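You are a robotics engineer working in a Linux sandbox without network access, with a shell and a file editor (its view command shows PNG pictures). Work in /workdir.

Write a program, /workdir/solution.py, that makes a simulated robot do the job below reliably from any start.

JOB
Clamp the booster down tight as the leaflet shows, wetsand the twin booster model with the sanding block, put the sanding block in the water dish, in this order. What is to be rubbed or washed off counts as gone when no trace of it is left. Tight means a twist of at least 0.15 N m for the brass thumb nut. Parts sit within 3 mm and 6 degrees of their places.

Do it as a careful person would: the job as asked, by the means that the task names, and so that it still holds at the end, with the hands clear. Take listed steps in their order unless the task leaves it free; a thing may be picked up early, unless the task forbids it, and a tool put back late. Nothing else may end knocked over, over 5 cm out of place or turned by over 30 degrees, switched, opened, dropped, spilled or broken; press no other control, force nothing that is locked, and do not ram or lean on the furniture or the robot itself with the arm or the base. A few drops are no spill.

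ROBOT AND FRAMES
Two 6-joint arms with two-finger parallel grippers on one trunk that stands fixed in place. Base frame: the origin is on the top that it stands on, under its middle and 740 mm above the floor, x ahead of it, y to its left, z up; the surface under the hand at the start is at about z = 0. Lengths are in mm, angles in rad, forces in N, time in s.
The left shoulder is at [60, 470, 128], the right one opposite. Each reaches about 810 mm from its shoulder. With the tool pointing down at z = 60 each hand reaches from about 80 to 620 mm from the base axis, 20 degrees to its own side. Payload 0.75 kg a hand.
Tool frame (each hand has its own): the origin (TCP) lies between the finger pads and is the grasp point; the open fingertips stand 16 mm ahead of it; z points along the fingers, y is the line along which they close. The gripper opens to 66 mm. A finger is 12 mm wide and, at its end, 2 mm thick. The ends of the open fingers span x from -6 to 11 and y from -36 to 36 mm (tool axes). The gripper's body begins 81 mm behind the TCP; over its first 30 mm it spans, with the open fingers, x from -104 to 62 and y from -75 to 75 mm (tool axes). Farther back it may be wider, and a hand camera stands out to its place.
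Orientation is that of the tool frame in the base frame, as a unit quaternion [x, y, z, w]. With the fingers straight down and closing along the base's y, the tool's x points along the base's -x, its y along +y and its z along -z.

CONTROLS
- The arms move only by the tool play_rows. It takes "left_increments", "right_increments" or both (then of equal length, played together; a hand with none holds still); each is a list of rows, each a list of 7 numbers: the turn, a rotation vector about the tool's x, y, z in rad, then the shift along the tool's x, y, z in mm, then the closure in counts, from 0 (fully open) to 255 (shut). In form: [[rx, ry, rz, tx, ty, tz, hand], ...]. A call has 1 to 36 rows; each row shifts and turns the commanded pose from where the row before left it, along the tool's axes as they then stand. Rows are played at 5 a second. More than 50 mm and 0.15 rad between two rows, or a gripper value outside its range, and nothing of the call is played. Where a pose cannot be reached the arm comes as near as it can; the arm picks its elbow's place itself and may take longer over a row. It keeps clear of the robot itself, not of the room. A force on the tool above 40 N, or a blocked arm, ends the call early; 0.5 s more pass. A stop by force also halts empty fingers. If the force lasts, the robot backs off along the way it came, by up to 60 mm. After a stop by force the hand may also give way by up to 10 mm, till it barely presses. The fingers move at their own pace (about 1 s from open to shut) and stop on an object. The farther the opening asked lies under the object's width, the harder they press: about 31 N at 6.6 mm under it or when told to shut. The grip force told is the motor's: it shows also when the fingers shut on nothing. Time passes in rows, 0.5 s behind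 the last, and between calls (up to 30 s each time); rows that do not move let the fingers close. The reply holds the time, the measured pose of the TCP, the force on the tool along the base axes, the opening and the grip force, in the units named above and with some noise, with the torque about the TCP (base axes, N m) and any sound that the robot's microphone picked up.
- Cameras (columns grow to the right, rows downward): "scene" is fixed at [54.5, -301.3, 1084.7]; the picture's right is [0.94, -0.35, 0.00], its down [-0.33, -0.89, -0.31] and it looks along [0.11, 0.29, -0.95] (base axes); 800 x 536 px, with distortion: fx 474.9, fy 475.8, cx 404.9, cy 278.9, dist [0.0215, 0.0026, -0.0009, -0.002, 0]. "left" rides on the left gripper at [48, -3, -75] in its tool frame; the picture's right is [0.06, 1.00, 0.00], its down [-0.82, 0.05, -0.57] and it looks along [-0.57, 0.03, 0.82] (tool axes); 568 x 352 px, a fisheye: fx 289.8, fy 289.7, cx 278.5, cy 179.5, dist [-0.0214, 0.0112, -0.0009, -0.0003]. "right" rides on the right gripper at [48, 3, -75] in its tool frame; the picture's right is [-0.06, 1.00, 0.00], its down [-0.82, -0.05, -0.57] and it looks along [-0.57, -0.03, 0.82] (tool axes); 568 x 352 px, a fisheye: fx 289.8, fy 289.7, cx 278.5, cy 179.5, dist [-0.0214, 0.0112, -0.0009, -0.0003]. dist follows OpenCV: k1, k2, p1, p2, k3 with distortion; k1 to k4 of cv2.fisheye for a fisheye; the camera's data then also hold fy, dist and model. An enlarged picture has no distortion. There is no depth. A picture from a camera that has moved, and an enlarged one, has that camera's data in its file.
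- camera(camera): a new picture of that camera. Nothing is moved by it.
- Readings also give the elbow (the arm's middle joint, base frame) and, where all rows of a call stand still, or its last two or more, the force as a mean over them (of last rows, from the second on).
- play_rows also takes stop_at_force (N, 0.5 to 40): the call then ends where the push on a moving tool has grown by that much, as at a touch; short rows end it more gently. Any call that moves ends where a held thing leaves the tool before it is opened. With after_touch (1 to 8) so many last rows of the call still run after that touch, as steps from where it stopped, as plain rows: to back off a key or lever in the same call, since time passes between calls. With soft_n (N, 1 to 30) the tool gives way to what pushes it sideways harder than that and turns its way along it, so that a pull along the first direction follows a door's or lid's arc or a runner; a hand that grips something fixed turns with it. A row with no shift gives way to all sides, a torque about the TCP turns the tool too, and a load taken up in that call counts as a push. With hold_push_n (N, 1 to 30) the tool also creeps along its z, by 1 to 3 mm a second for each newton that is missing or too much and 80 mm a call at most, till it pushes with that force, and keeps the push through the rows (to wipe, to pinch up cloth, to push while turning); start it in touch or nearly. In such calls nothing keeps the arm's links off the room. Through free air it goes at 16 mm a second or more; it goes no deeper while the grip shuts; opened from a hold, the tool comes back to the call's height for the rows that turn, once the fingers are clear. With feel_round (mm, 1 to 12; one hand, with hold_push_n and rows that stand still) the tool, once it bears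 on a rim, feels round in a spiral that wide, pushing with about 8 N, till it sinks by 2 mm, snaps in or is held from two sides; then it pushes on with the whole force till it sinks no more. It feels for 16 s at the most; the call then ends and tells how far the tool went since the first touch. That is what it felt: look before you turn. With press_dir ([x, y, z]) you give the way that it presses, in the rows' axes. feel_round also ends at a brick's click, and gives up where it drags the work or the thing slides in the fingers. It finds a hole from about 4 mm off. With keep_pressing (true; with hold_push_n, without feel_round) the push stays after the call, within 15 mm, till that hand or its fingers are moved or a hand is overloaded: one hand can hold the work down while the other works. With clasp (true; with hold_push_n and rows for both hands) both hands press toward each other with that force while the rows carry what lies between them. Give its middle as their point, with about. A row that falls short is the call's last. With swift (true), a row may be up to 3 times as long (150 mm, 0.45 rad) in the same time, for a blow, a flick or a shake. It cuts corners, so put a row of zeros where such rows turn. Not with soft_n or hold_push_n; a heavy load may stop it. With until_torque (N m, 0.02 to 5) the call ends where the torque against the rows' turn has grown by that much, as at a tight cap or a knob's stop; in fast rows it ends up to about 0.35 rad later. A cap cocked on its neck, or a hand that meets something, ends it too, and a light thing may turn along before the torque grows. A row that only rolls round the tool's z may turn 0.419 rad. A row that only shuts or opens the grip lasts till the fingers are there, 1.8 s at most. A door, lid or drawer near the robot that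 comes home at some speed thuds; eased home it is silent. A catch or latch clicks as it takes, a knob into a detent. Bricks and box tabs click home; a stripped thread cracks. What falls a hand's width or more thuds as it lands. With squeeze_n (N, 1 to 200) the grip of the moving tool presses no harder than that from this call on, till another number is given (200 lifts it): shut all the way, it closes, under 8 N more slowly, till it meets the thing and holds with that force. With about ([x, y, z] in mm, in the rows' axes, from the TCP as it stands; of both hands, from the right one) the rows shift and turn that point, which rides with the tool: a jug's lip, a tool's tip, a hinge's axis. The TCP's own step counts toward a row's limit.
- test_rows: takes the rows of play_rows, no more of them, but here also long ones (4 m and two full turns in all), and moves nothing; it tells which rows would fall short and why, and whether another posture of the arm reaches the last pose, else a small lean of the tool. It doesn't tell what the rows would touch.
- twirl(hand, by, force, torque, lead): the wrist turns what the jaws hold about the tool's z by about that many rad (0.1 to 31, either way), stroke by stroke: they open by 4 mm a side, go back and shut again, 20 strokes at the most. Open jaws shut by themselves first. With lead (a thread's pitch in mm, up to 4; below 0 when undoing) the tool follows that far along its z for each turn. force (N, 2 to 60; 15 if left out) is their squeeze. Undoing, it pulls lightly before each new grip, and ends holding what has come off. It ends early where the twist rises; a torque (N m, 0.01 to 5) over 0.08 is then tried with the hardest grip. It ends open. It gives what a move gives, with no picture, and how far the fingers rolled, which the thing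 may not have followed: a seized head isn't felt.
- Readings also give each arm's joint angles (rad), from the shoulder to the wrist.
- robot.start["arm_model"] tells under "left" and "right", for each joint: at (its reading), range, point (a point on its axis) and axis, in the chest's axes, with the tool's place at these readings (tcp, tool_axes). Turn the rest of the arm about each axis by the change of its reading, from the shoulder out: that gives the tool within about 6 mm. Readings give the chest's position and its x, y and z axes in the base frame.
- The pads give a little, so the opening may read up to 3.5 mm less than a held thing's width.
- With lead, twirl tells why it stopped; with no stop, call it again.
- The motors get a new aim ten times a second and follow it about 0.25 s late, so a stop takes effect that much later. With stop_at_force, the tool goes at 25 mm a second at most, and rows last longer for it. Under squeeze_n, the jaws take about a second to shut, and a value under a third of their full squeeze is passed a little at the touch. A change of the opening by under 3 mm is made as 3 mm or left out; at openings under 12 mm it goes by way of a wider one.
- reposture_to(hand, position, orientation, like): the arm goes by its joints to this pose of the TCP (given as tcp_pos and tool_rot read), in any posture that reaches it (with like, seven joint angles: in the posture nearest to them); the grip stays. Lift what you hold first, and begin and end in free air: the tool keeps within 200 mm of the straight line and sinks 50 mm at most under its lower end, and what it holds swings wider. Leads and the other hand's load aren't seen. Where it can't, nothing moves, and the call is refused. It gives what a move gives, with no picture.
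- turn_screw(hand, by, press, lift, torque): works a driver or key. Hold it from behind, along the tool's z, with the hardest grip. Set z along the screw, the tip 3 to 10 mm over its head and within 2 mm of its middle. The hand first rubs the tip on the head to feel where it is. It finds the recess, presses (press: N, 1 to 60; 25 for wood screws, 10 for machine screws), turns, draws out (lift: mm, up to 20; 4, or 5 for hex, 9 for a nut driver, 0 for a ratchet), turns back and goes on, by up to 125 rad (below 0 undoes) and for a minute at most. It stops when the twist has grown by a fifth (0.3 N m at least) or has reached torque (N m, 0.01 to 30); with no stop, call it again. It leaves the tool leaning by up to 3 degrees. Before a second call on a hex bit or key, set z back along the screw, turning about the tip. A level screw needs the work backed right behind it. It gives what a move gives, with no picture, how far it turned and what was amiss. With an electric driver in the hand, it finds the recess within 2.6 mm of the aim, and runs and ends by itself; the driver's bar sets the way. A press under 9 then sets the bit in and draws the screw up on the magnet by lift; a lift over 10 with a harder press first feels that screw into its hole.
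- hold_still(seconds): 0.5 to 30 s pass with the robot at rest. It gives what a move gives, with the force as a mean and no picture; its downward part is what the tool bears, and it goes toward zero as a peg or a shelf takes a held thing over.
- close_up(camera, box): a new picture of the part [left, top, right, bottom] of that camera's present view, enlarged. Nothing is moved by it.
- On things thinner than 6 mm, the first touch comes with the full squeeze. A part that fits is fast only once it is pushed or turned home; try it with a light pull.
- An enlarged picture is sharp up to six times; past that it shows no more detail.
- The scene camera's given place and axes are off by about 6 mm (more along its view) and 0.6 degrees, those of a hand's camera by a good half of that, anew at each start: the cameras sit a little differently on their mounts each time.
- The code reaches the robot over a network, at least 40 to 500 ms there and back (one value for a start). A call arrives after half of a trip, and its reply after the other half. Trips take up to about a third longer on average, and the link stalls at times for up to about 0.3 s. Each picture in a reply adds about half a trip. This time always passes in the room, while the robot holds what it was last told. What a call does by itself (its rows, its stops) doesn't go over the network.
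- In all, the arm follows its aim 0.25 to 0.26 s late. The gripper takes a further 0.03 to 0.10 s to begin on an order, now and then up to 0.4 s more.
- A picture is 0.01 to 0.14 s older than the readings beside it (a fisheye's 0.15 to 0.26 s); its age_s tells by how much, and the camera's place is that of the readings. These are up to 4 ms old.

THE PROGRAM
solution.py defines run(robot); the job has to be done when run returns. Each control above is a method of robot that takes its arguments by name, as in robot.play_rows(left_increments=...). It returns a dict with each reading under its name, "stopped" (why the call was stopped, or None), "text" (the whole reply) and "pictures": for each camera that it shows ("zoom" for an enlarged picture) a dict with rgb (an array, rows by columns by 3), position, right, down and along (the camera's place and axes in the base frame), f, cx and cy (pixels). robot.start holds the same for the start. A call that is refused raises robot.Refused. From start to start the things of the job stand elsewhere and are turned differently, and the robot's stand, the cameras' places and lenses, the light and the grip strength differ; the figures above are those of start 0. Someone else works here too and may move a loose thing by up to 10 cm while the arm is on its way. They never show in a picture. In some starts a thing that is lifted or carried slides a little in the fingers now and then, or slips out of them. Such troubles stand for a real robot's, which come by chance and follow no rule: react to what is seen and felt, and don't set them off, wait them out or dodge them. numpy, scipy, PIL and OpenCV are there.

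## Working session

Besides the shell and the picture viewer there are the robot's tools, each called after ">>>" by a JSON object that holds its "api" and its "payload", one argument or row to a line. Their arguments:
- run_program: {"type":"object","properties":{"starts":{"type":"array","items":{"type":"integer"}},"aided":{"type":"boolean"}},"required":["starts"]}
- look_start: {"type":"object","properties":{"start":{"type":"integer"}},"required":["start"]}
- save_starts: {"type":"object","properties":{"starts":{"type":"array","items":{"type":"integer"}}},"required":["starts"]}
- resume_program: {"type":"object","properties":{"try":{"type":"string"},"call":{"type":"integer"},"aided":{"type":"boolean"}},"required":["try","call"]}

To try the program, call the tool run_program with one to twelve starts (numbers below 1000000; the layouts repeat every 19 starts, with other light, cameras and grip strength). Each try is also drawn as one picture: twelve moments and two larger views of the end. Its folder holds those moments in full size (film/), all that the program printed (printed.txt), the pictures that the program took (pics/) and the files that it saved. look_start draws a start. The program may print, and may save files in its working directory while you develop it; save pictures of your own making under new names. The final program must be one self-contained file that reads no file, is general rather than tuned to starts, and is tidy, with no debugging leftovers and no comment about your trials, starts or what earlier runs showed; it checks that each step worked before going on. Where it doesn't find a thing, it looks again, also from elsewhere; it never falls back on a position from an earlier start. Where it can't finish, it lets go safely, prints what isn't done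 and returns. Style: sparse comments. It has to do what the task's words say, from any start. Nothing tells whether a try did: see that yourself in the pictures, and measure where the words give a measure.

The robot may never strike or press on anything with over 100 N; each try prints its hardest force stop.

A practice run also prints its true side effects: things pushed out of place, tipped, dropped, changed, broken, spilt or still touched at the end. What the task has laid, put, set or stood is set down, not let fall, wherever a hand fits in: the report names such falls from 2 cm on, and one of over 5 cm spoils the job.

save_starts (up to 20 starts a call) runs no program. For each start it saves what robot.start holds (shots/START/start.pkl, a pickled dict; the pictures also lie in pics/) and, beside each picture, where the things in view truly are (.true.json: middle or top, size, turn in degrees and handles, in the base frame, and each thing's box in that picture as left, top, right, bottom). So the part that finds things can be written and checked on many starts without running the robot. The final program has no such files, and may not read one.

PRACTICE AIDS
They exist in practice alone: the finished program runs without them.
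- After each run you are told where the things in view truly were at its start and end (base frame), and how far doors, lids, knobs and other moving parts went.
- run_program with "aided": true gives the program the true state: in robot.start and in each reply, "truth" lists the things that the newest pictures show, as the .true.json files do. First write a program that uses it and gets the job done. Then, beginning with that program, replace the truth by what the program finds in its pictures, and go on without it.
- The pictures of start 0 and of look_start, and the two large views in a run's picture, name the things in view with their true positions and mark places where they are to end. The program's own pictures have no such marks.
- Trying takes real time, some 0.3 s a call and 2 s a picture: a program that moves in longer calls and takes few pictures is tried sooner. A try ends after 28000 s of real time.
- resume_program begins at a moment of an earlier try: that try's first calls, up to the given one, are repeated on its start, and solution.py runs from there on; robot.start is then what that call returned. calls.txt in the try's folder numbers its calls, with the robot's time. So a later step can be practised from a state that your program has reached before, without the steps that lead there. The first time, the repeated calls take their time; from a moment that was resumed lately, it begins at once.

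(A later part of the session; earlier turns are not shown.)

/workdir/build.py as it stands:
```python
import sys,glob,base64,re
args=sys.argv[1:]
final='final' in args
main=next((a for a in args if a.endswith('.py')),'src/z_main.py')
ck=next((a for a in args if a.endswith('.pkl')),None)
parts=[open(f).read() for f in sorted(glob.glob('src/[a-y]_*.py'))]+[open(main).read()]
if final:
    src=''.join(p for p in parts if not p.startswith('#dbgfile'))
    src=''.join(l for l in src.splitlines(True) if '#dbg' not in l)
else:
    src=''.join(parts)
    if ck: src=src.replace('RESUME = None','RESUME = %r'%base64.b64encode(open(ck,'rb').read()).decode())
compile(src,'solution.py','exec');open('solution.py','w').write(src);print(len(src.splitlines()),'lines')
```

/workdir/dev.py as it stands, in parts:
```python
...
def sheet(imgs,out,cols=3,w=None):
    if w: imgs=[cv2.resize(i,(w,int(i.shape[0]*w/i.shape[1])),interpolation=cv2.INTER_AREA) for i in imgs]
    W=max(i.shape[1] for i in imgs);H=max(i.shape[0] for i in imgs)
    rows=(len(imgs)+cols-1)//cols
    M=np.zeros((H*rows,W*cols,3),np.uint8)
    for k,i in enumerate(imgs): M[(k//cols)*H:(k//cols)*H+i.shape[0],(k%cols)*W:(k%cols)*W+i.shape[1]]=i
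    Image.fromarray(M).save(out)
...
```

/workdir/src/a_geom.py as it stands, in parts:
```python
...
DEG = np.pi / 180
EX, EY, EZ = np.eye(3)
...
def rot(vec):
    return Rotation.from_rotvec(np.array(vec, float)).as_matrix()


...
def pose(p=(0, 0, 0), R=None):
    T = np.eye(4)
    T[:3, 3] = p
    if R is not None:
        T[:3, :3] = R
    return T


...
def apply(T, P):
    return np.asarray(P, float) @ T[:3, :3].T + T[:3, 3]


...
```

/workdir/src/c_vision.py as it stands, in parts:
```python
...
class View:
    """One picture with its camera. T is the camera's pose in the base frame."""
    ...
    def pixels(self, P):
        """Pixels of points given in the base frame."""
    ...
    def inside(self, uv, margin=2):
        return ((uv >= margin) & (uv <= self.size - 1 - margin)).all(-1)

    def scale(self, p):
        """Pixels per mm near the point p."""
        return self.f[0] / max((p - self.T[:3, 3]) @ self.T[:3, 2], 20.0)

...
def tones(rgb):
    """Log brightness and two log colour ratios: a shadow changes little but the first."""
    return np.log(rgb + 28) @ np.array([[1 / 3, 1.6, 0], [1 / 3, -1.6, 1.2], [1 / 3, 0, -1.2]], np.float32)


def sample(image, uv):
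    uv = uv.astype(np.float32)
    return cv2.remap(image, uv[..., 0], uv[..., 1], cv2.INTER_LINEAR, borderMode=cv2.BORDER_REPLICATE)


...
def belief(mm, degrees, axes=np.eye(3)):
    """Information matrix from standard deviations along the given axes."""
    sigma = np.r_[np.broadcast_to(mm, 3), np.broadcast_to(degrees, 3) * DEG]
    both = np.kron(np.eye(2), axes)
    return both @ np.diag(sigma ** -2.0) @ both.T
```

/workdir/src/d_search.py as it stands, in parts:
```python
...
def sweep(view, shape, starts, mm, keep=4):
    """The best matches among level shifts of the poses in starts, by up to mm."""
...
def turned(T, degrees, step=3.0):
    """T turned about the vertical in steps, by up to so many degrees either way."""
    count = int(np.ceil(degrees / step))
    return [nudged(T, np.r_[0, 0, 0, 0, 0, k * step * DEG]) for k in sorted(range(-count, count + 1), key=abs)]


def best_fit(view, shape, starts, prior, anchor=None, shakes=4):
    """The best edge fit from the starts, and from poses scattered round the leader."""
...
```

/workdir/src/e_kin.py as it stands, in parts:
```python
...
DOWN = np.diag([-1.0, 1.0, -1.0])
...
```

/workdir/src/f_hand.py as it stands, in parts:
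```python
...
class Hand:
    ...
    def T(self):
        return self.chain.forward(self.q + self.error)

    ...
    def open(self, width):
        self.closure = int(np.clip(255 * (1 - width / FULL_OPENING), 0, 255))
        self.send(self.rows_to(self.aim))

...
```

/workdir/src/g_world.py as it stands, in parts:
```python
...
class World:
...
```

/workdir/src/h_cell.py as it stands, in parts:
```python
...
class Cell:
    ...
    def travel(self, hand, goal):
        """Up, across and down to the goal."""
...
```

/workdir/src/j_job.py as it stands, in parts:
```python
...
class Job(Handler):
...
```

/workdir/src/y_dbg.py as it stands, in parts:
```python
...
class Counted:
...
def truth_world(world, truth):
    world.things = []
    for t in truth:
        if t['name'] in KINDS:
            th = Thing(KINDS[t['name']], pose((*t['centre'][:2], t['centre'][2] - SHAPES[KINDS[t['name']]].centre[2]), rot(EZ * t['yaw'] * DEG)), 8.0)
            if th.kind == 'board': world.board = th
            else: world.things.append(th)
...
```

View /workdir/v/m.png

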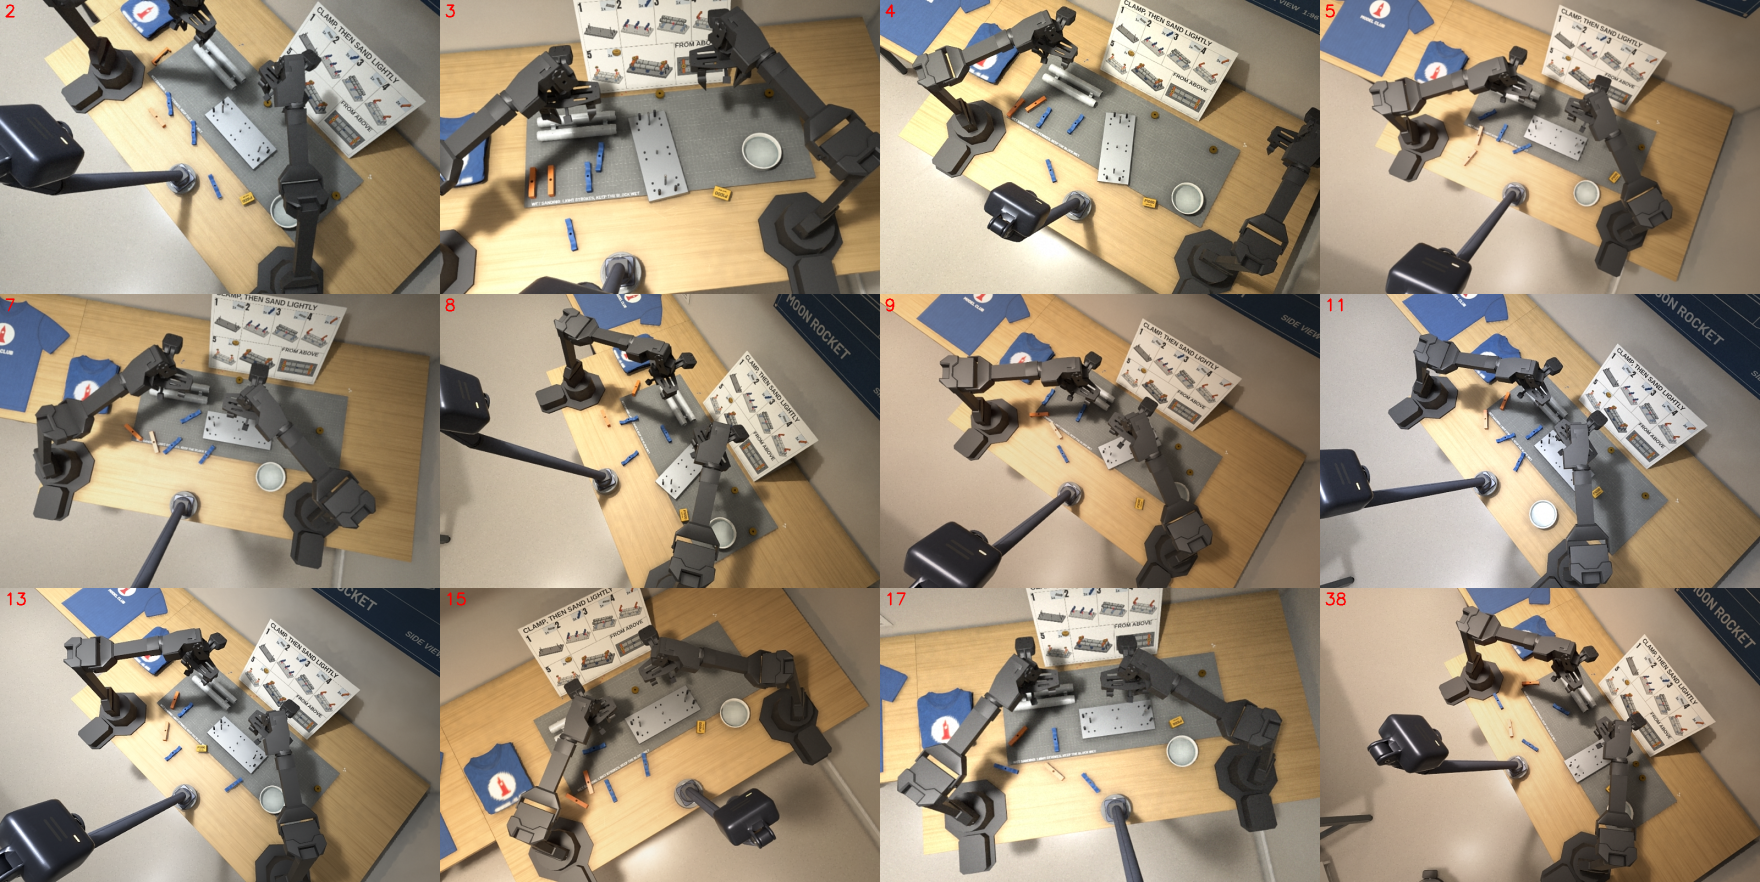

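```bash
cd /workdir && cat > exp3.py <<'E'
def run(robot):
    robot=Counted(robot);c=Job(robot);out={}
    whole=View(robot.start['pictures']['scene'])
    grid=np.stack(np.meshgrid(np.arange(20,561,20),np.arange(-540,441,20),10.0),-1).reshape(-1,3)
    uv=whole.pixels(grid);uv=uv[whole.inside(uv)]
    tile=whole.size*whole.scale(grid.mean(0))/1.7
    count=np.ceil(np.ptp(uv,axis=0)/tile);lo=(uv.min(0)+uv.max(0)-count*tile)/2
    boxes=[np.clip([lo+cell*tile-4,lo+(cell+1)*tile+4],0,whole.size).astype(int).ravel().tolist() for cell in np.unique((uv-lo)//tile,axis=0)]
    for h in c.hands:
        R=rot(-h.sign*135*DEG*EZ)
        c.travel(h,pose(h.chain.shoulder+R@(220,0,70),R@DOWN))
    out['tiles']=[robot.close_up(camera='scene',box=b)['pictures']['zoom'] for b in boxes]
    r=robot.camera(camera='scene');out['whole']=r['pictures']['scene'];out['truth']=r['truth'];out['start']=robot.start['truth']
    pickle.dump(out,open('scene.pkl','wb'))
E
python build.py exp3.py
```

```text
1240 lines
```

>>> {"api": "run_program", "payload": {
  "starts": [21,22,24,27,30,32,34,36],
  "aided": true
}}

```text
start 21: the program ran to its end; ended at 27 s after 18 calls; force stops 0; side effects: none; picture: runs/019_start21/film.png
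truly, at the start (base frame, mm): cradle plate middle [260.0, 0.0, 52.0], turned -90.0 degrees; twin booster model middle [375.0, 250.0, 24.0], turned -90.0 degrees; blue saddle middle [135.0, 103.0, 16.0], turned 141.0 degrees; blue saddle middle [71.0, -88.0, 11.0], turned -15.0 degrees; blue saddle middle [137.0, 244.0, 16.0], turned -33.0 degrees; orange clamp bar middle [72.0, 233.0, 11.0], turned 0.0 degrees; orange clamp bar middle [233.0, 419.0, 7.0], turned 81.0 degrees; brass thumb nut middle [407.0, 19.0, 16.0], turned -141.0 degrees; brass thumb nut middle [357.0, -373.0, 16.0], turned 31.0 degrees; sanding block middle [126.0, -190.0, 16.0], turned 165.0 degrees; wet dish top [196.0, -303.0, 13.0], turned -177.0 degrees; sanding board middle [310.0, 0.0, 4.0], turned -90.0 degrees; cradle leaflet middle [586.0, -104.0, 133.0], turned -90.0 degrees; water dish middle [196.0, -303.0, 24.0], turned -177.0 degrees
truly, at the end (base frame, mm): cradle plate middle [260.0, 0.0, 52.0], turned -90.0 degrees; twin booster model middle [375.0, 250.0, 24.0], turned -90.0 degrees; blue saddle middle [135.0, 103.0, 16.0], turned 141.0 degrees; blue saddle middle [71.0, -88.0, 11.0], turned -15.0 degrees; blue saddle middle [137.0, 244.0, 16.0], turned -33.0 degrees; orange clamp bar middle [72.0, 233.0, 11.0], turned 0.0 degrees; orange clamp bar middle [233.0, 419.0, 7.0], turned 81.0 degrees; brass thumb nut middle [407.0, 19.0, 16.0], turned -141.0 degrees; brass thumb nut middle [357.0, -373.0, 16.0], turned 31.0 degrees; sanding block middle [126.0, -190.0, 16.0], turned 165.0 degrees; wet dish top [196.0, -303.0, 13.0], turned -177.0 degrees; water dish middle [196.0, -303.0, 24.0], turned -177.0 degrees

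start 22: the program ran to its end; ended at 21 s after 15 calls; force stops 0; side effects: none; picture: runs/019_start22/film.png
truly, at the start (base frame, mm): cradle plate middle [313.0, -120.0, 52.0], turned -172.0 degrees; twin booster model middle [425.0, 100.0, 24.0], turned -90.0 degrees; blue saddle middle [321.0, 40.0, 19.0], turned -99.0 degrees; blue saddle middle [265.0, 74.0, 19.0], turned -89.0 degrees; blue saddle middle [113.0, 125.0, 11.0], turned 101.0 degrees; orange clamp bar middle [265.0, 174.0, 19.0], turned -90.0 degrees; orange clamp bar middle [265.0, 224.0, 19.0], turned -91.0 degrees; brass thumb nut middle [508.0, -148.0, 16.0], turned 119.0 degrees; brass thumb nut middle [474.0, -474.0, 16.0], turned -113.0 degrees; sanding block middle [182.0, -282.0, 17.0], turned 65.0 degrees; wet dish top [284.0, -408.0, 13.0], turned -135.0 degrees; sanding board middle [360.0, -150.0, 4.0], turned -90.0 degrees; water dish middle [284.0, -408.0, 24.0], turned -135.0 degrees; cradle leaflet middle [635.0, -150.0, 133.0], turned -90.0 degrees; folded blue t-shirt middle [387.0, 440.0, 31.0], turned -89.0 degrees; folded blue t-shirt middle [397.0, 445.0, 10.0], turned -91.0 degrees
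truly, at the end (base frame, mm): cradle plate middle [313.0, -120.0, 52.0], turned -172.0 degrees; twin booster model middle [425.0, 100.0, 24.0], turned -90.0 degrees; blue saddle middle [321.0, 40.0, 19.0], turned -99.0 degrees; blue saddle middle [265.0, 74.0, 19.0], turned -89.0 degrees; blue saddle middle [113.0, 125.0, 11.0], turned 101.0 degrees; orange clamp bar middle [265.0, 174.0, 19.0], turned -90.0 degrees; orange clamp bar middle [265.0, 224.0, 19.0], turned -91.0 degrees; brass thumb nut middle [508.0, -148.0, 16.0], turned 119.0 degrees; brass thumb nut middle [474.0, -474.0, 16.0], turned -113.0 degrees; sanding block middle [182.0, -282.0, 17.0], turned 65.0 degrees; wet dish top [284.0, -408.0, 13.0], turned -135.0 degrees; water dish middle [284.0, -408.0, 24.0], turned -135.0 degrees

start 24: the program ran to its end; ended at 22 s after 18 calls; force stops 0; side effects: none; picture: runs/019_start24/film.png
truly, at the start (base frame, mm): cradle plate middle [294.0, -62.0, 52.0], turned -90.0 degrees; twin booster model middle [411.0, 187.0, 24.0], turned -90.0 degrees; blue saddle middle [218.0, 162.0, 19.0], turned 87.0 degrees; blue saddle middle [190.0, 53.0, 19.0], turned 48.0 degrees; blue saddle middle [267.0, 256.0, 19.0], turned -129.0 degrees; orange clamp bar middle [168.0, 248.0, 15.0], turned 97.0 degrees; orange clamp bar middle [64.0, 246.0, 11.0], turned 75.0 degrees; brass thumb nut middle [423.0, -181.0, 16.0], turned -106.0 degrees; brass thumb nut middle [406.0, -423.0, 16.0], turned -50.0 degrees; sanding block middle [236.0, -361.0, 20.0], turned -17.0 degrees; wet dish top [125.0, -276.0, 5.0], turned -29.0 degrees; sanding board middle [344.0, -62.0, 4.0], turned -90.0 degrees; water dish middle [125.0, -276.0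, 16.0], turned -29.0 degrees; cradle leaflet middle [636.0, -97.0, 133.0], turned -93.0 degrees; folded blue t-shirt middle [387.0, 540.0, 31.0], turned -89.0 degrees
truly, at the end (base frame, mm): cradle plate middle [294.0, -62.0, 52.0], turned -90.0 degrees; twin booster model middle [411.0, 187.0, 24.0], turned -90.0 degrees; blue saddle middle [218.0, 162.0, 19.0], turned 87.0 degrees; blue saddle middle [190.0, 53.0, 19.0], turned 48.0 degrees; blue saddle middle [267.0, 256.0, 19.0], turned -129.0 degrees; orange clamp bar middle [168.0, 248.0, 15.0], turned 97.0 degrees; orange clamp bar middle [64.0, 246.0, 11.0], turned 75.0 degrees; brass thumb nut middle [423.0, -181.0, 16.0], turned -106.0 degrees; brass thumb nut middle [406.0, -423.0, 16.0], turned -50.0 degrees; sanding block middle [236.0, -361.0, 20.0], turned -17.0 degrees; wet dish top [125.0, -276.0, 5.0], turned -29.0 degrees; water dish middle [125.0, -276.0, 16.0], turned -29.0 degrees

start 27: the program ran to its end; ended at 19 s after 17 calls; force stops 0; side effects: none; picture: runs/019_start27/film.png
truly, at the start (base frame, mm): cradle plate middle [316.0, -88.0, 52.0], turned 21.0 degrees; twin booster model middle [425.0, 200.0, 24.0], turned -90.0 degrees; blue saddle middle [127.0, 55.0, 11.0], turned 105.0 degrees; blue saddle middle [311.0, 86.0, 19.0], turned -180.0 degrees; blue saddle middle [194.0, 218.0, 18.0], turned -101.0 degrees; orange clamp bar middle [293.0, 362.0, 15.0], turned 138.0 degrees; orange clamp bar middle [105.0, 277.0, 11.0], turned 180.0 degrees; brass thumb nut middle [444.0, -257.0, 16.0], turned -14.0 degrees; brass thumb nut middle [420.0, -419.0, 16.0], turned 67.0 degrees; sanding block middle [217.0, -253.0, 20.0], turned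 -107.0 degrees; wet dish top [308.0, -370.0, 13.0], turned -13.0 degrees; sanding board middle [360.0, -50.0, 4.0], turned -90.0 degrees; water dish middle [308.0, -370.0, 24.0], turned -13.0 degrees; cradle leaflet middle [635.0, -50.0, 133.0], turned -90.0 degrees; folded blue t-shirt middle [387.0, 540.0, 31.0], turned -89.0 degrees; folded blue t-shirt middle [397.0, 544.0, 10.0], turned -91.0 degrees
truly, at the end (base frame, mm): cradle plate middle [316.0, -88.0, 52.0], turned 21.0 degrees; twin booster model middle [425.0, 200.0, 24.0], turned -90.0 degrees; blue saddle middle [127.0, 55.0, 11.0], turned 105.0 degrees; blue saddle middle [311.0, 86.0, 19.0], turned -180.0 degrees; blue saddle middle [194.0, 218.0, 18.0], turned -101.0 degrees; orange clamp bar middle [293.0, 362.0, 15.0], turned 138.0 degrees; orange clamp bar middle [105.0, 277.0, 11.0], turned 180.0 degrees; brass thumb nut middle [444.0, -257.0, 16.0], turned -14.0 degrees; brass thumb nut middle [420.0, -419.0, 16.0], turned 67.0 degrees; sanding block middle [217.0, -253.0, 20.0], turned -107.0 degrees; wet dish top [308.0, -370.0, 13.0], turned -13.0 degrees; water dish middle [308.0, -370.0, 24.0], turned -13.0 degrees

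start 30: the program ran to its end; ended at 20 s after 19 calls; force stops 0; side effects: none; picture: runs/019_start30/film.png
truly, at the start (base frame, mm): cradle plate middle [308.0, -132.0, 52.0], turned -90.0 degrees; twin booster model middle [421.0, 119.0, 24.0], turned -90.0 degrees; blue saddle middle [292.0, 42.0, 19.0], turned -91.0 degrees; blue saddle middle [162.0, -16.0, 15.0], turned -67.0 degrees; blue saddle middle [184.0, 102.0, 17.0], turned 70.0 degrees; orange clamp bar middle [170.0, 226.0, 15.0], turned 143.0 degrees; orange clamp bar middle [289.0, 238.0, 19.0], turned 120.0 degrees; brass thumb nut middle [488.0, -230.0, 16.0], turned 103.0 degrees; brass thumb nut middle [459.0, -455.0, 16.0], turned -97.0 degrees; sanding block middle [319.0, -319.0, 20.0], turned -4.0 degrees; wet dish top [100.0, -243.0, 5.0], turned -147.0 degrees; sanding board middle [358.0, -132.0, 4.0], turned -90.0 degrees; water dish middle [100.0, -243.0, 16.0], turned -147.0 degrees; folded blue t-shirt middle [387.0, 440.0, 31.0], turned -89.0 degrees; cradle leaflet middle [643.0, -175.0, 133.0], turned -90.0 degrees; folded blue t-shirt middle [397.0, 445.0, 10.0], turned -91.0 degrees
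truly, at the end (base frame, mm): cradle plate middle [308.0, -132.0, 52.0], turned -90.0 degrees; twin booster model middle [421.0, 119.0, 24.0], turned -90.0 degrees; blue saddle middle [292.0, 42.0, 19.0], turned -91.0 degrees; blue saddle middle [162.0, -16.0, 15.0], turned -67.0 degrees; blue saddle middle [184.0, 102.0, 17.0], turned 70.0 degrees; orange clamp bar middle [170.0, 226.0, 15.0], turned 143.0 degrees; orange clamp bar middle [289.0, 238.0, 19.0], turned 120.0 degrees; brass thumb nut middle [488.0, -230.0, 16.0], turned 103.0 degrees; brass thumb nut middle [459.0, -455.0, 16.0], turned -97.0 degrees; sanding block middle [319.0, -319.0, 20.0], turned -4.0 degrees; wet dish top [100.0, -243.0, 5.0], turned -147.0 degrees; water dish middle [100.0, -243.0, 16.0], turned -147.0 degrees

start 32: the program ran to its end; ended at 23 s after 18 calls; force stops 0; side effects: none; picture: runs/019_start32/film.png
truly, at the start (base frame, mm): cradle plate middle [310.0, 0.0, 52.0], turned -90.0 degrees; twin booster model middle [425.0, 250.0, 24.0], turned -90.0 degrees; blue saddle middle [173.0, -108.0, 15.0], turned -101.0 degrees; blue saddle middle [91.0, 170.0, 11.0], turned 87.0 degrees; blue saddle middle [265.0, 274.0, 19.0], turned -90.0 degrees; orange clamp bar middle [137.0, 266.0, 11.0], turned 128.0 degrees; orange clamp bar middle [265.0, 342.0, 19.0], turned 118.0 degrees; brass thumb nut middle [442.0, -109.0, 16.0], turned 141.0 degrees; brass thumb nut middle [400.0, -368.0, 16.0], turned -55.0 degrees; sanding block middle [191.0, 96.0, 18.0], turned -49.0 degrees; wet dish top [238.0, -262.0, 13.0], turned 140.0 degrees; sanding board middle [360.0, 0.0, 4.0], turned -90.0 degrees; water dish middle [238.0, -262.0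, 24.0], turned 140.0 degrees; cradle leaflet middle [642.0, 1.0, 133.0], turned -91.0 degrees; folded blue t-shirt middle [387.0, 590.0, 31.0], turned -89.0 degrees; folded blue t-shirt middle [397.0, 595.0, 10.0], turned -91.0 degrees
truly, at the end (base frame, mm): cradle plate middle [310.0, 0.0, 52.0], turned -90.0 degrees; twin booster model middle [425.0, 250.0, 24.0], turned -90.0 degrees; blue saddle middle [173.0, -108.0, 15.0], turned -101.0 degrees; blue saddle middle [91.0, 170.0, 11.0], turned 87.0 degrees; blue saddle middle [265.0, 274.0, 19.0], turned -90.0 degrees; orange clamp bar middle [137.0, 266.0, 11.0], turned 128.0 degrees; orange clamp bar middle [265.0, 342.0, 19.0], turned 118.0 degrees; brass thumb nut middle [442.0, -109.0, 16.0], turned 141.0 degrees; brass thumb nut middle [400.0, -368.0, 16.0], turned -55.0 degrees; sanding block middle [191.0, 96.0, 18.0], turned -49.0 degrees; wet dish top [238.0, -262.0, 13.0], turned 140.0 degrees; water dish middle [238.0, -262.0, 24.0], turned 140.0 degrees

start 34: the program ran to its end; ended at 20 s after 18 calls; force stops 0; side effects: none; picture: runs/019_start34/film.png
truly, at the start (base frame, mm): cradle plate middle [296.0, -70.0, 52.0], turned -90.0 degrees; twin booster model middle [425.0, 200.0, 24.0], turned -90.0 degrees; blue saddle middle [166.0, 77.0, 15.0], turned 72.0 degrees; blue saddle middle [309.0, 207.0, 19.0], turned 169.0 degrees; blue saddle middle [148.0, 229.0, 11.0], turned -95.0 degrees; orange clamp bar middle [213.0, 281.0, 15.0], turned -102.0 degrees; orange clamp bar middle [177.0, 347.0, 11.0], turned 121.0 degrees; brass thumb nut middle [429.0, -29.0, 16.0], turned -1.0 degrees; brass thumb nut middle [438.0, -322.0, 16.0], turned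 -7.0 degrees; sanding block middle [185.0, -164.0, 17.0], turned -33.0 degrees; wet dish top [167.0, -295.0, 10.0], turned 163.0 degrees; sanding board middle [360.0, -50.0, 4.0], turned -90.0 degrees; cradle leaflet middle [643.0, 13.0, 133.0], turned -91.0 degrees; water dish middle [165.0, -295.0, 21.0], turned 163.0 degrees; folded blue t-shirt middle [387.0, 540.0, 31.0], turned -89.0 degrees; folded blue t-shirt middle [397.0, 544.0, 10.0], turned -91.0 degrees
truly, at the end (base frame, mm): cradle plate middle [296.0, -70.0, 52.0], turned -90.0 degrees; twin booster model middle [425.0, 200.0, 24.0], turned -90.0 degrees; blue saddle middle [166.0, 77.0, 15.0], turned 72.0 degrees; blue saddle middle [309.0, 207.0, 19.0], turned 169.0 degrees; blue saddle middle [148.0, 229.0, 11.0], turned -95.0 degrees; orange clamp bar middle [213.0, 281.0, 15.0], turned -102.0 degrees; orange clamp bar middle [177.0, 347.0, 11.0], turned 121.0 degrees; brass thumb nut middle [429.0, -29.0, 16.0], turned -1.0 degrees; brass thumb nut middle [438.0, -322.0, 16.0], turned -7.0 degrees; sanding block middle [185.0, -164.0, 17.0], turned -33.0 degrees; wet dish top [167.0, -295.0, 10.0], turned 163.0 degrees; water dish middle [165.0, -295.0, 21.0], turned 163.0 degrees

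start 36: the program ran to its end; ended at 21 s after 19 calls; force stops 0; side effects: none; picture: runs/019_start36/film.png
truly, at the start (base frame, mm): cradle plate middle [310.0, -50.0, 52.0], turned -90.0 degrees; twin booster model middle [425.0, 200.0, 24.0], turned -90.0 degrees; blue saddle middle [100.0, 72.0, 11.0], turned 124.0 degrees; blue saddle middle [265.0, 174.0, 19.0], turned -89.0 degrees; blue saddle middle [189.0, 355.0, 11.0], turned -25.0 degrees; orange clamp bar middle [156.0, 193.0, 11.0], turned -48.0 degrees; orange clamp bar middle [296.0, 301.0, 19.0], turned 41.0 degrees; brass thumb nut middle [483.0, -207.0, 16.0], turned -84.0 degrees; brass thumb nut middle [438.0, -385.0, 16.0], turned -176.0 degrees; sanding block middle [269.0, -257.0, 20.0], turned 106.0 degrees; wet dish top [166.0, -256.0, 10.0], turned 177.0 degrees; sanding board middle [360.0, -50.0, 4.0], turned -90.0 degrees; water dish middle [164.0, -256.0, 21.0], turned 177.0 degrees; cradle leaflet middle [641.0, -29.0, 133.0], turned -91.0 degrees
truly, at the end (base frame, mm): cradle plate middle [310.0, -50.0, 52.0], turned -90.0 degrees; twin booster model middle [425.0, 200.0, 24.0], turned -90.0 degrees; blue saddle middle [100.0, 72.0, 11.0], turned 124.0 degrees; blue saddle middle [265.0, 174.0, 19.0], turned -89.0 degrees; blue saddle middle [189.0, 355.0, 11.0], turned -25.0 degrees; orange clamp bar middle [156.0, 193.0, 11.0], turned -48.0 degrees; orange clamp bar middle [296.0, 301.0, 19.0], turned 41.0 degrees; brass thumb nut middle [483.0, -207.0, 16.0], turned -84.0 degrees; brass thumb nut middle [438.0, -385.0, 16.0], turned -176.0 degrees; sanding block middle [269.0, -257.0, 20.0], turned 106.0 degrees; wet dish top [166.0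, -256.0, 10.0], turned 177.0 degrees; water dish middle [164.0, -256.0, 21.0], turned 177.0 degrees
```

```bash
cd /workdir && cat >> src/d_search.py <<'E'


def overhead(views, low, high, px=1.5):
    """Pictures taken from one place, joined as if the camera had looked straight down on that part of the top."""
    eye = views[0].T[:3, 3]
    xs, ys = np.arange(low[0], high[0], 1 / px), np.arange(high[1], low[1], -1 / px)
    ground = np.stack([*np.meshgrid(xs, ys), np.zeros((len(ys), len(xs)))], -1)
    rgb, depth = np.zeros(ground.shape, np.uint8), np.zeros(ground.shape[:2])
    for view in views:
        uv = cv2.resize(view.pixels(ground[::4, ::4] + np.array([1.5, -1.5, 0]) / px), None, fx=4, fy=4)[:len(ys), :len(xs)]
        margin = np.minimum(uv, view.size - 1 - uv).min(-1)
        rgb[margin > depth] = sample(view.rgb, uv)[margin > depth]
        depth = np.maximum(depth, margin)
    rgb[depth == 0] = rgb[depth > 0].mean(0)
    return View(dict(rgb=rgb, position=eye, right=EX, down=-EY, along=-EZ, f=px * eye[2],
                     cx=(eye[0] - low[0]) * px, cy=(high[1] - eye[1]) * px))
E
cat > t10.py <<'E'
from dev import *
def scene(d):
    S=pickle.load(open(d+'/scene.pkl','rb'))
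    S['view']=overhead([View(p) for p in S['tiles']],(0,-580),(600,500))
    return S
if __name__=='__main__':
    ims=[]
    for d in sorted(glob.glob('runs/019_*')):
        t=time.time();S=scene(d);print(d,len(S['tiles']),time.time()-t);ims.append(S['view'].rgb)
    sheet(ims,'v/m.png',4,480)
E
python t10.py
```

```text
runs/019_start21 9 0.8390829563140869
runs/019_start22 6 0.5303289890289307
runs/019_start24 9 0.7609918117523193
runs/019_start27 8 0.6896762847900391
runs/019_start30 10 0.78365159034729
runs/019_start32 9 0.7144160270690918
runs/019_start34 9 0.7395644187927246
runs/019_start36 10 0.7926626205444336
```

View /workdir/v/m.png

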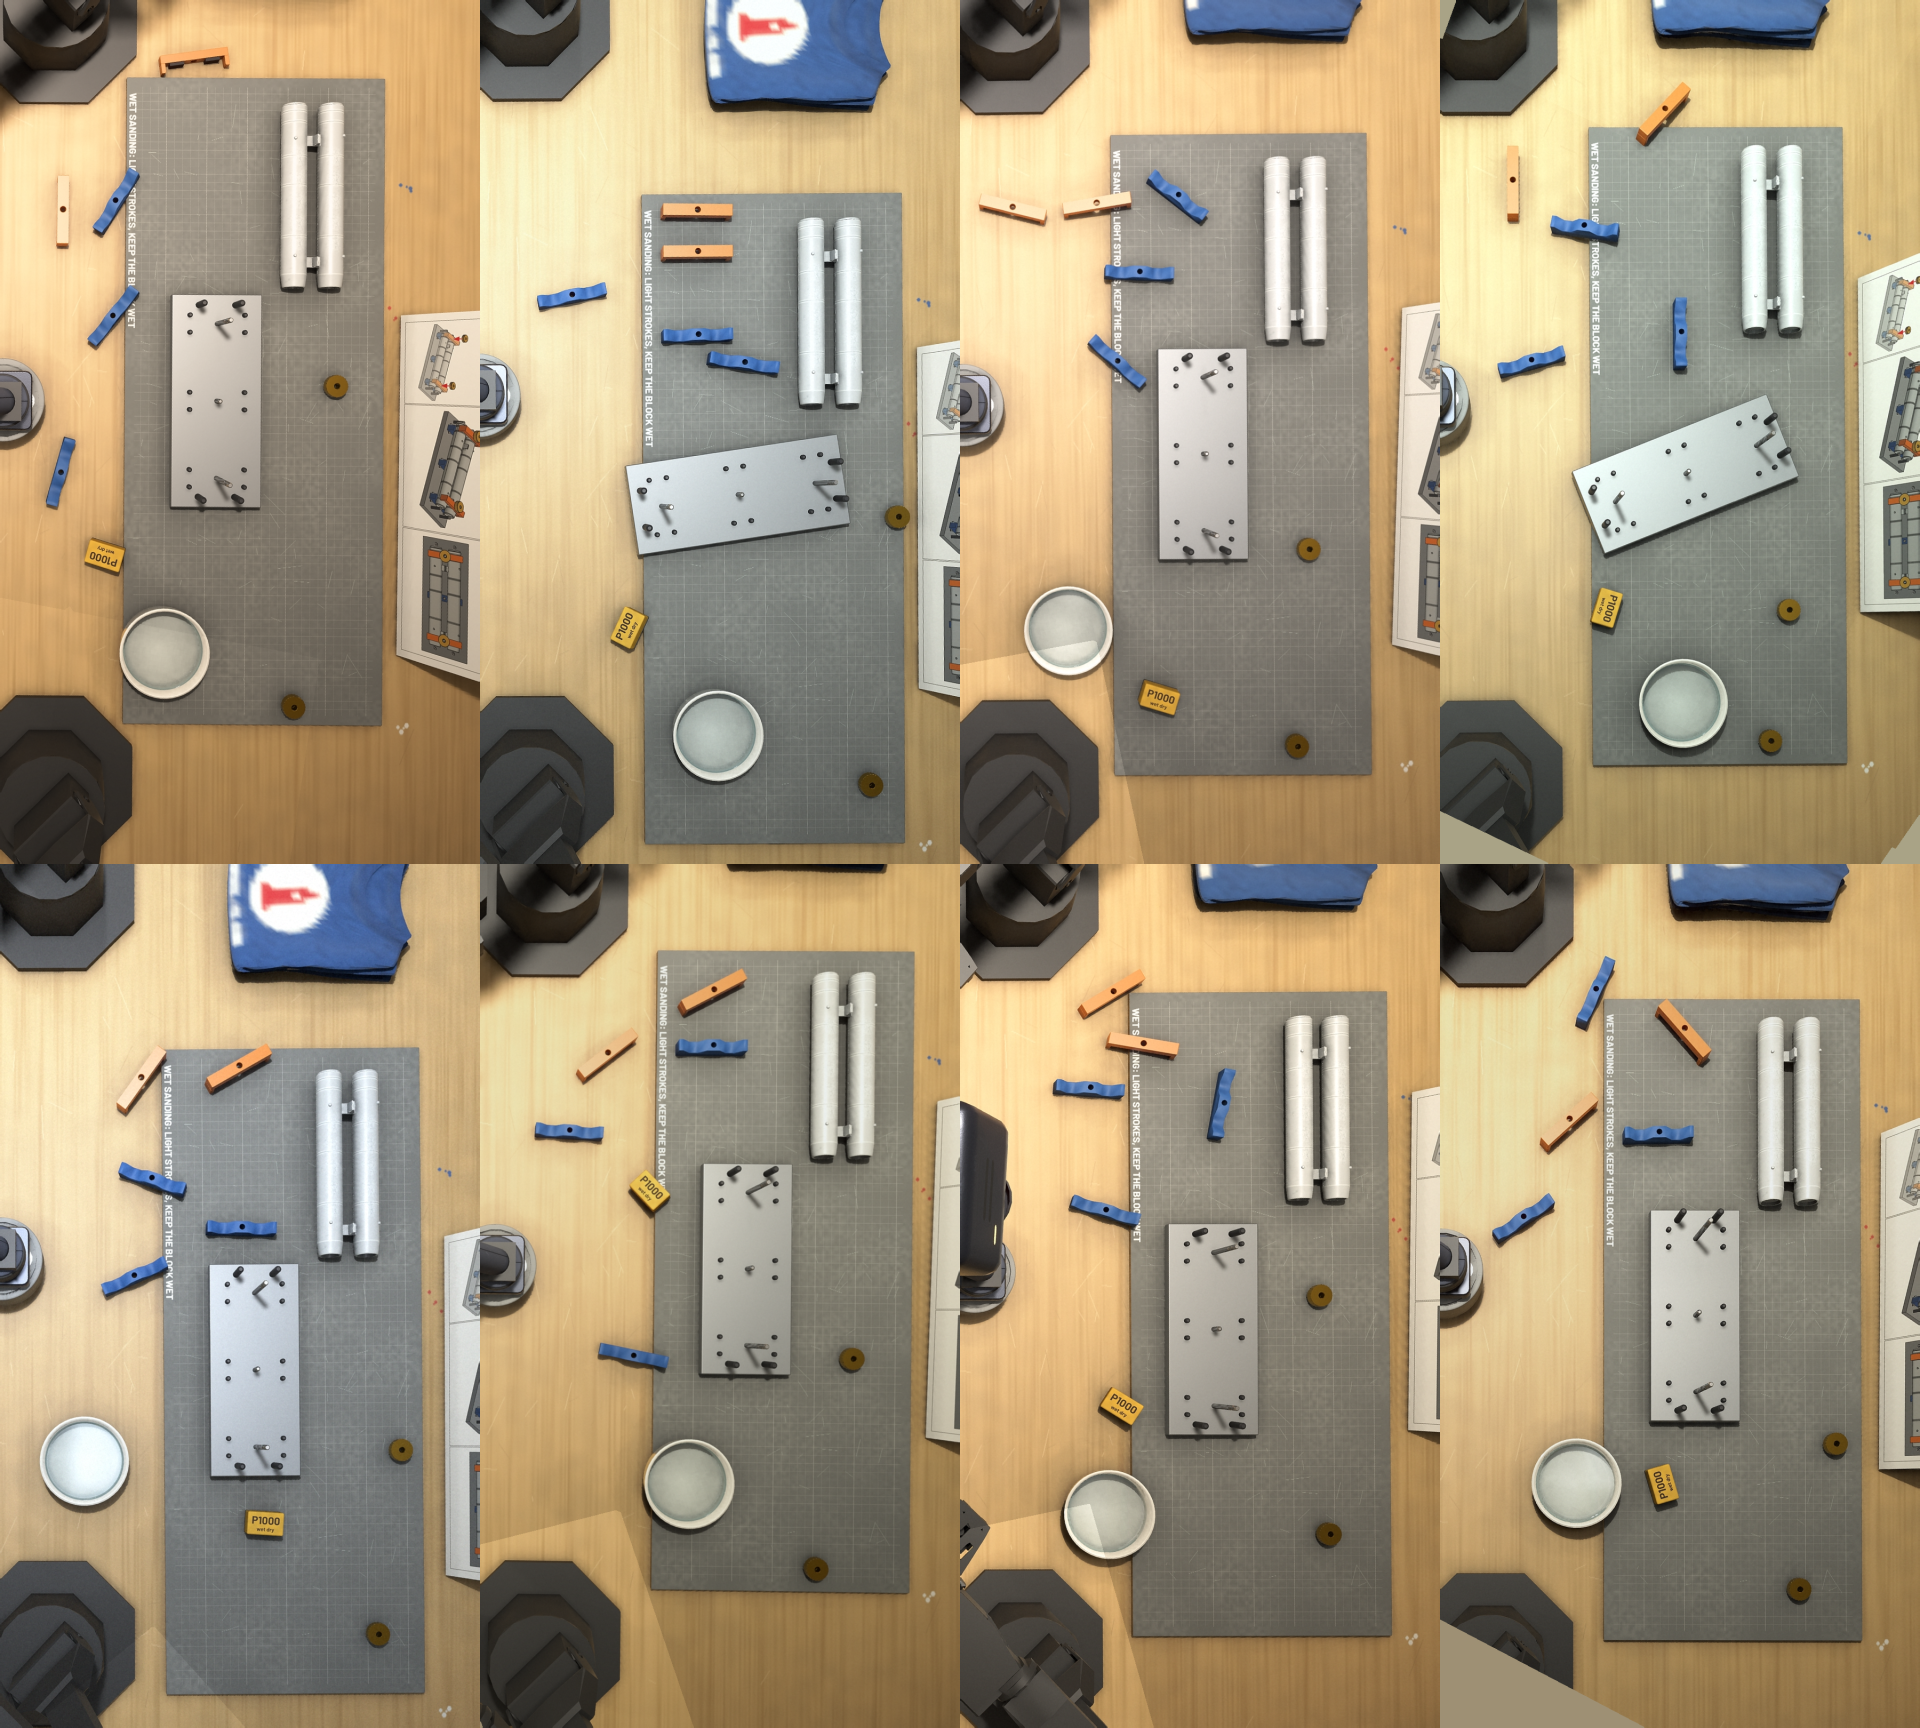

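```bash
cd /workdir && cat > t11.py <<'E'
from t10 import *
for d in sorted(glob.glob('runs/019_*')):
    S=scene(d);v=S['view'];w=World();truth_world(w,S['start']+[t for t in S['truth'] if t['name'] not in {u['name'] for u in S['start']}])
    def tone(th,P): return np.median(tones(sample(v.smooth,v.pixels(apply(th.T,P))[None])[0]),0)
    g=lambda a,b,z:np.stack(np.meshgrid(np.linspace(-a,a,15),np.linspace(-b,b,15),z),-1).reshape(-1,3)
    ref=tone(w.board,g(380,140,8));out=f'{d[-2:]} board {ref} wood {tone(w.board,g(200,10,0)+(0,-200,0))-ref}'
    for th in w.things:
        if th.kind in('saddle','bar','nut','block'):
            f=best_fit(v,th.shape,sweep(v,th.shape,turned(th.T,3),25),belief(8,8));th.T=f.T
            out+=f'\n   {th.kind} {f.score:.2f} {tone(th,g(th.shape.hi[0]*.7,th.shape.hi[1]*.7,th.shape.hi[2]))-ref}'
    print(out.replace('\n  ',';'))
E
python t11.py
```

```text
21 board [5.1 0.1 0.1] wood [0.3 0.2 0.2]; saddle 0.85 [-0.1 -0.5 -0.5]; saddle 0.77 [-0.2 -0.5 -0.5]; saddle 0.88 [ 0.  -0.5 -0.5]; bar 0.77 [0.5 0.1 0.1]; bar 0.45 [0.2 0.2 0.2]; nut 0.77 [-0.5  0.4  0.9]; nut 0.71 [-0.8  0.4  0.8]; block 0.81 [0.  0.3 0.7]
22 board [ 5. -0.  0.] wood [0.3 0.2 0.3]; saddle 0.80 [-0.  -0.5 -0.5]; saddle 0.80 [ 0.  -0.5 -0.5]; saddle 0.86 [ 0.1 -0.5 -0.5]; bar 0.85 [0.3 0.4 0.3]; bar 0.84 [0.3 0.4 0.4]; nut 0.70 [-0.5  0.4  0.9]; nut 0.68 [-0.8  0.4  0.8]; block 0.69 [0.1 0.3 0.8]
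24 board [5.1 0.1 0.1] wood [0.4 0.2 0.2]; saddle 0.79 [-0.  -0.5 -0.5]; saddle 0.82 [-0.1 -0.5 -0.5]; saddle 0.91 [-0.  -0.5 -0.5]; bar 0.69 [0.4 0.1 0.1]; bar 0.60 [0.4 0.1 0.1]; nut 0.74 [-0.5  0.4  0.9]; nut 0.70 [-0.8  0.4  0.8]; block 0.81 [-0.1  0.3  0.7]
27 board [ 5.1 -0.1  0.1] wood [0.4 0.2 0.2]; saddle 0.91 [-0.  -0.5 -0.5]; saddle 0.89 [-0.1 -0.5 -0.5]; saddle 0.84 [ 0.  -0.4 -0.4]; bar 0.82 [0.1 0.5 0.6]; bar 0.60 [0.3 0.3 0.3]; nut 0.78 [-0.5  0.4  0.9]; nut 0.76 [-0.7  0.4  0.9]; block 0.89 [0.  0.3 0.7]
30 board [ 5. -0. -0.] wood [0.4 0.2 0.2]; saddle 0.82 [-0.  -0.5 -0.5]; saddle 0.82 [-0.  -0.5 -0.5]; saddle 0.76 [-0.  -0.5 -0.5]; bar 0.66 [0.5 0.2 0.2]; bar 0.85 [0.2 0.6 0.5]; nut 0.72 [-0.5  0.4  0.8]; nut 0.71 [-0.7  0.4  0.8]; block 0.80 [0.  0.3 0.7]
32 board [5.  0.  0.1] wood [0.3 0.2 0.2]; saddle 0.92 [-0.2 -0.5 -0.5]; saddle 0.82 [ 0.  -0.5 -0.5]; saddle 0.70 [ 0.  -0.5 -0.5]; bar 0.59 [0.3 0.3 0.2]; bar 0.82 [0.2 0.4 0.4]; nut 0.74 [-0.6  0.3  0.8]; nut 0.70 [-0.8  0.4  0.8]; block 0.55 [0.2 0.2 0.7]
34 board [5.  0.1 0.1] wood [0.3 0.2 0.3]; saddle 0.79 [-0.  -0.5 -0.5]; saddle 0.90 [-0.  -0.5 -0.5]; saddle 0.84 [ 0.  -0.5 -0.5]; bar 0.79 [0.3 0.3 0.3]; bar 0.74 [0.3 0.4 0.4]; nut 0.73 [-0.5  0.3  0.8]; nut 0.69 [-0.8  0.3  0.8]; block 0.90 [0.1 0.3 0.7]
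36 board [5.  0.  0.1] wood [0.4 0.1 0.2]; saddle 0.87 [-0.  -0.4 -0.5]; saddle 0.90 [ 0.  -0.5 -0.4]; saddle 0.79 [ 0.1 -0.4 -0.5]; bar 0.63 [0.3 0.3 0.2]; bar 0.76 [0.2 0.5 0.4]; nut 0.75 [-0.6  0.3  0.8]; nut 0.73 [-0.8  0.4  0.8]; block 0.83 [0.  0.3 0.7]
```

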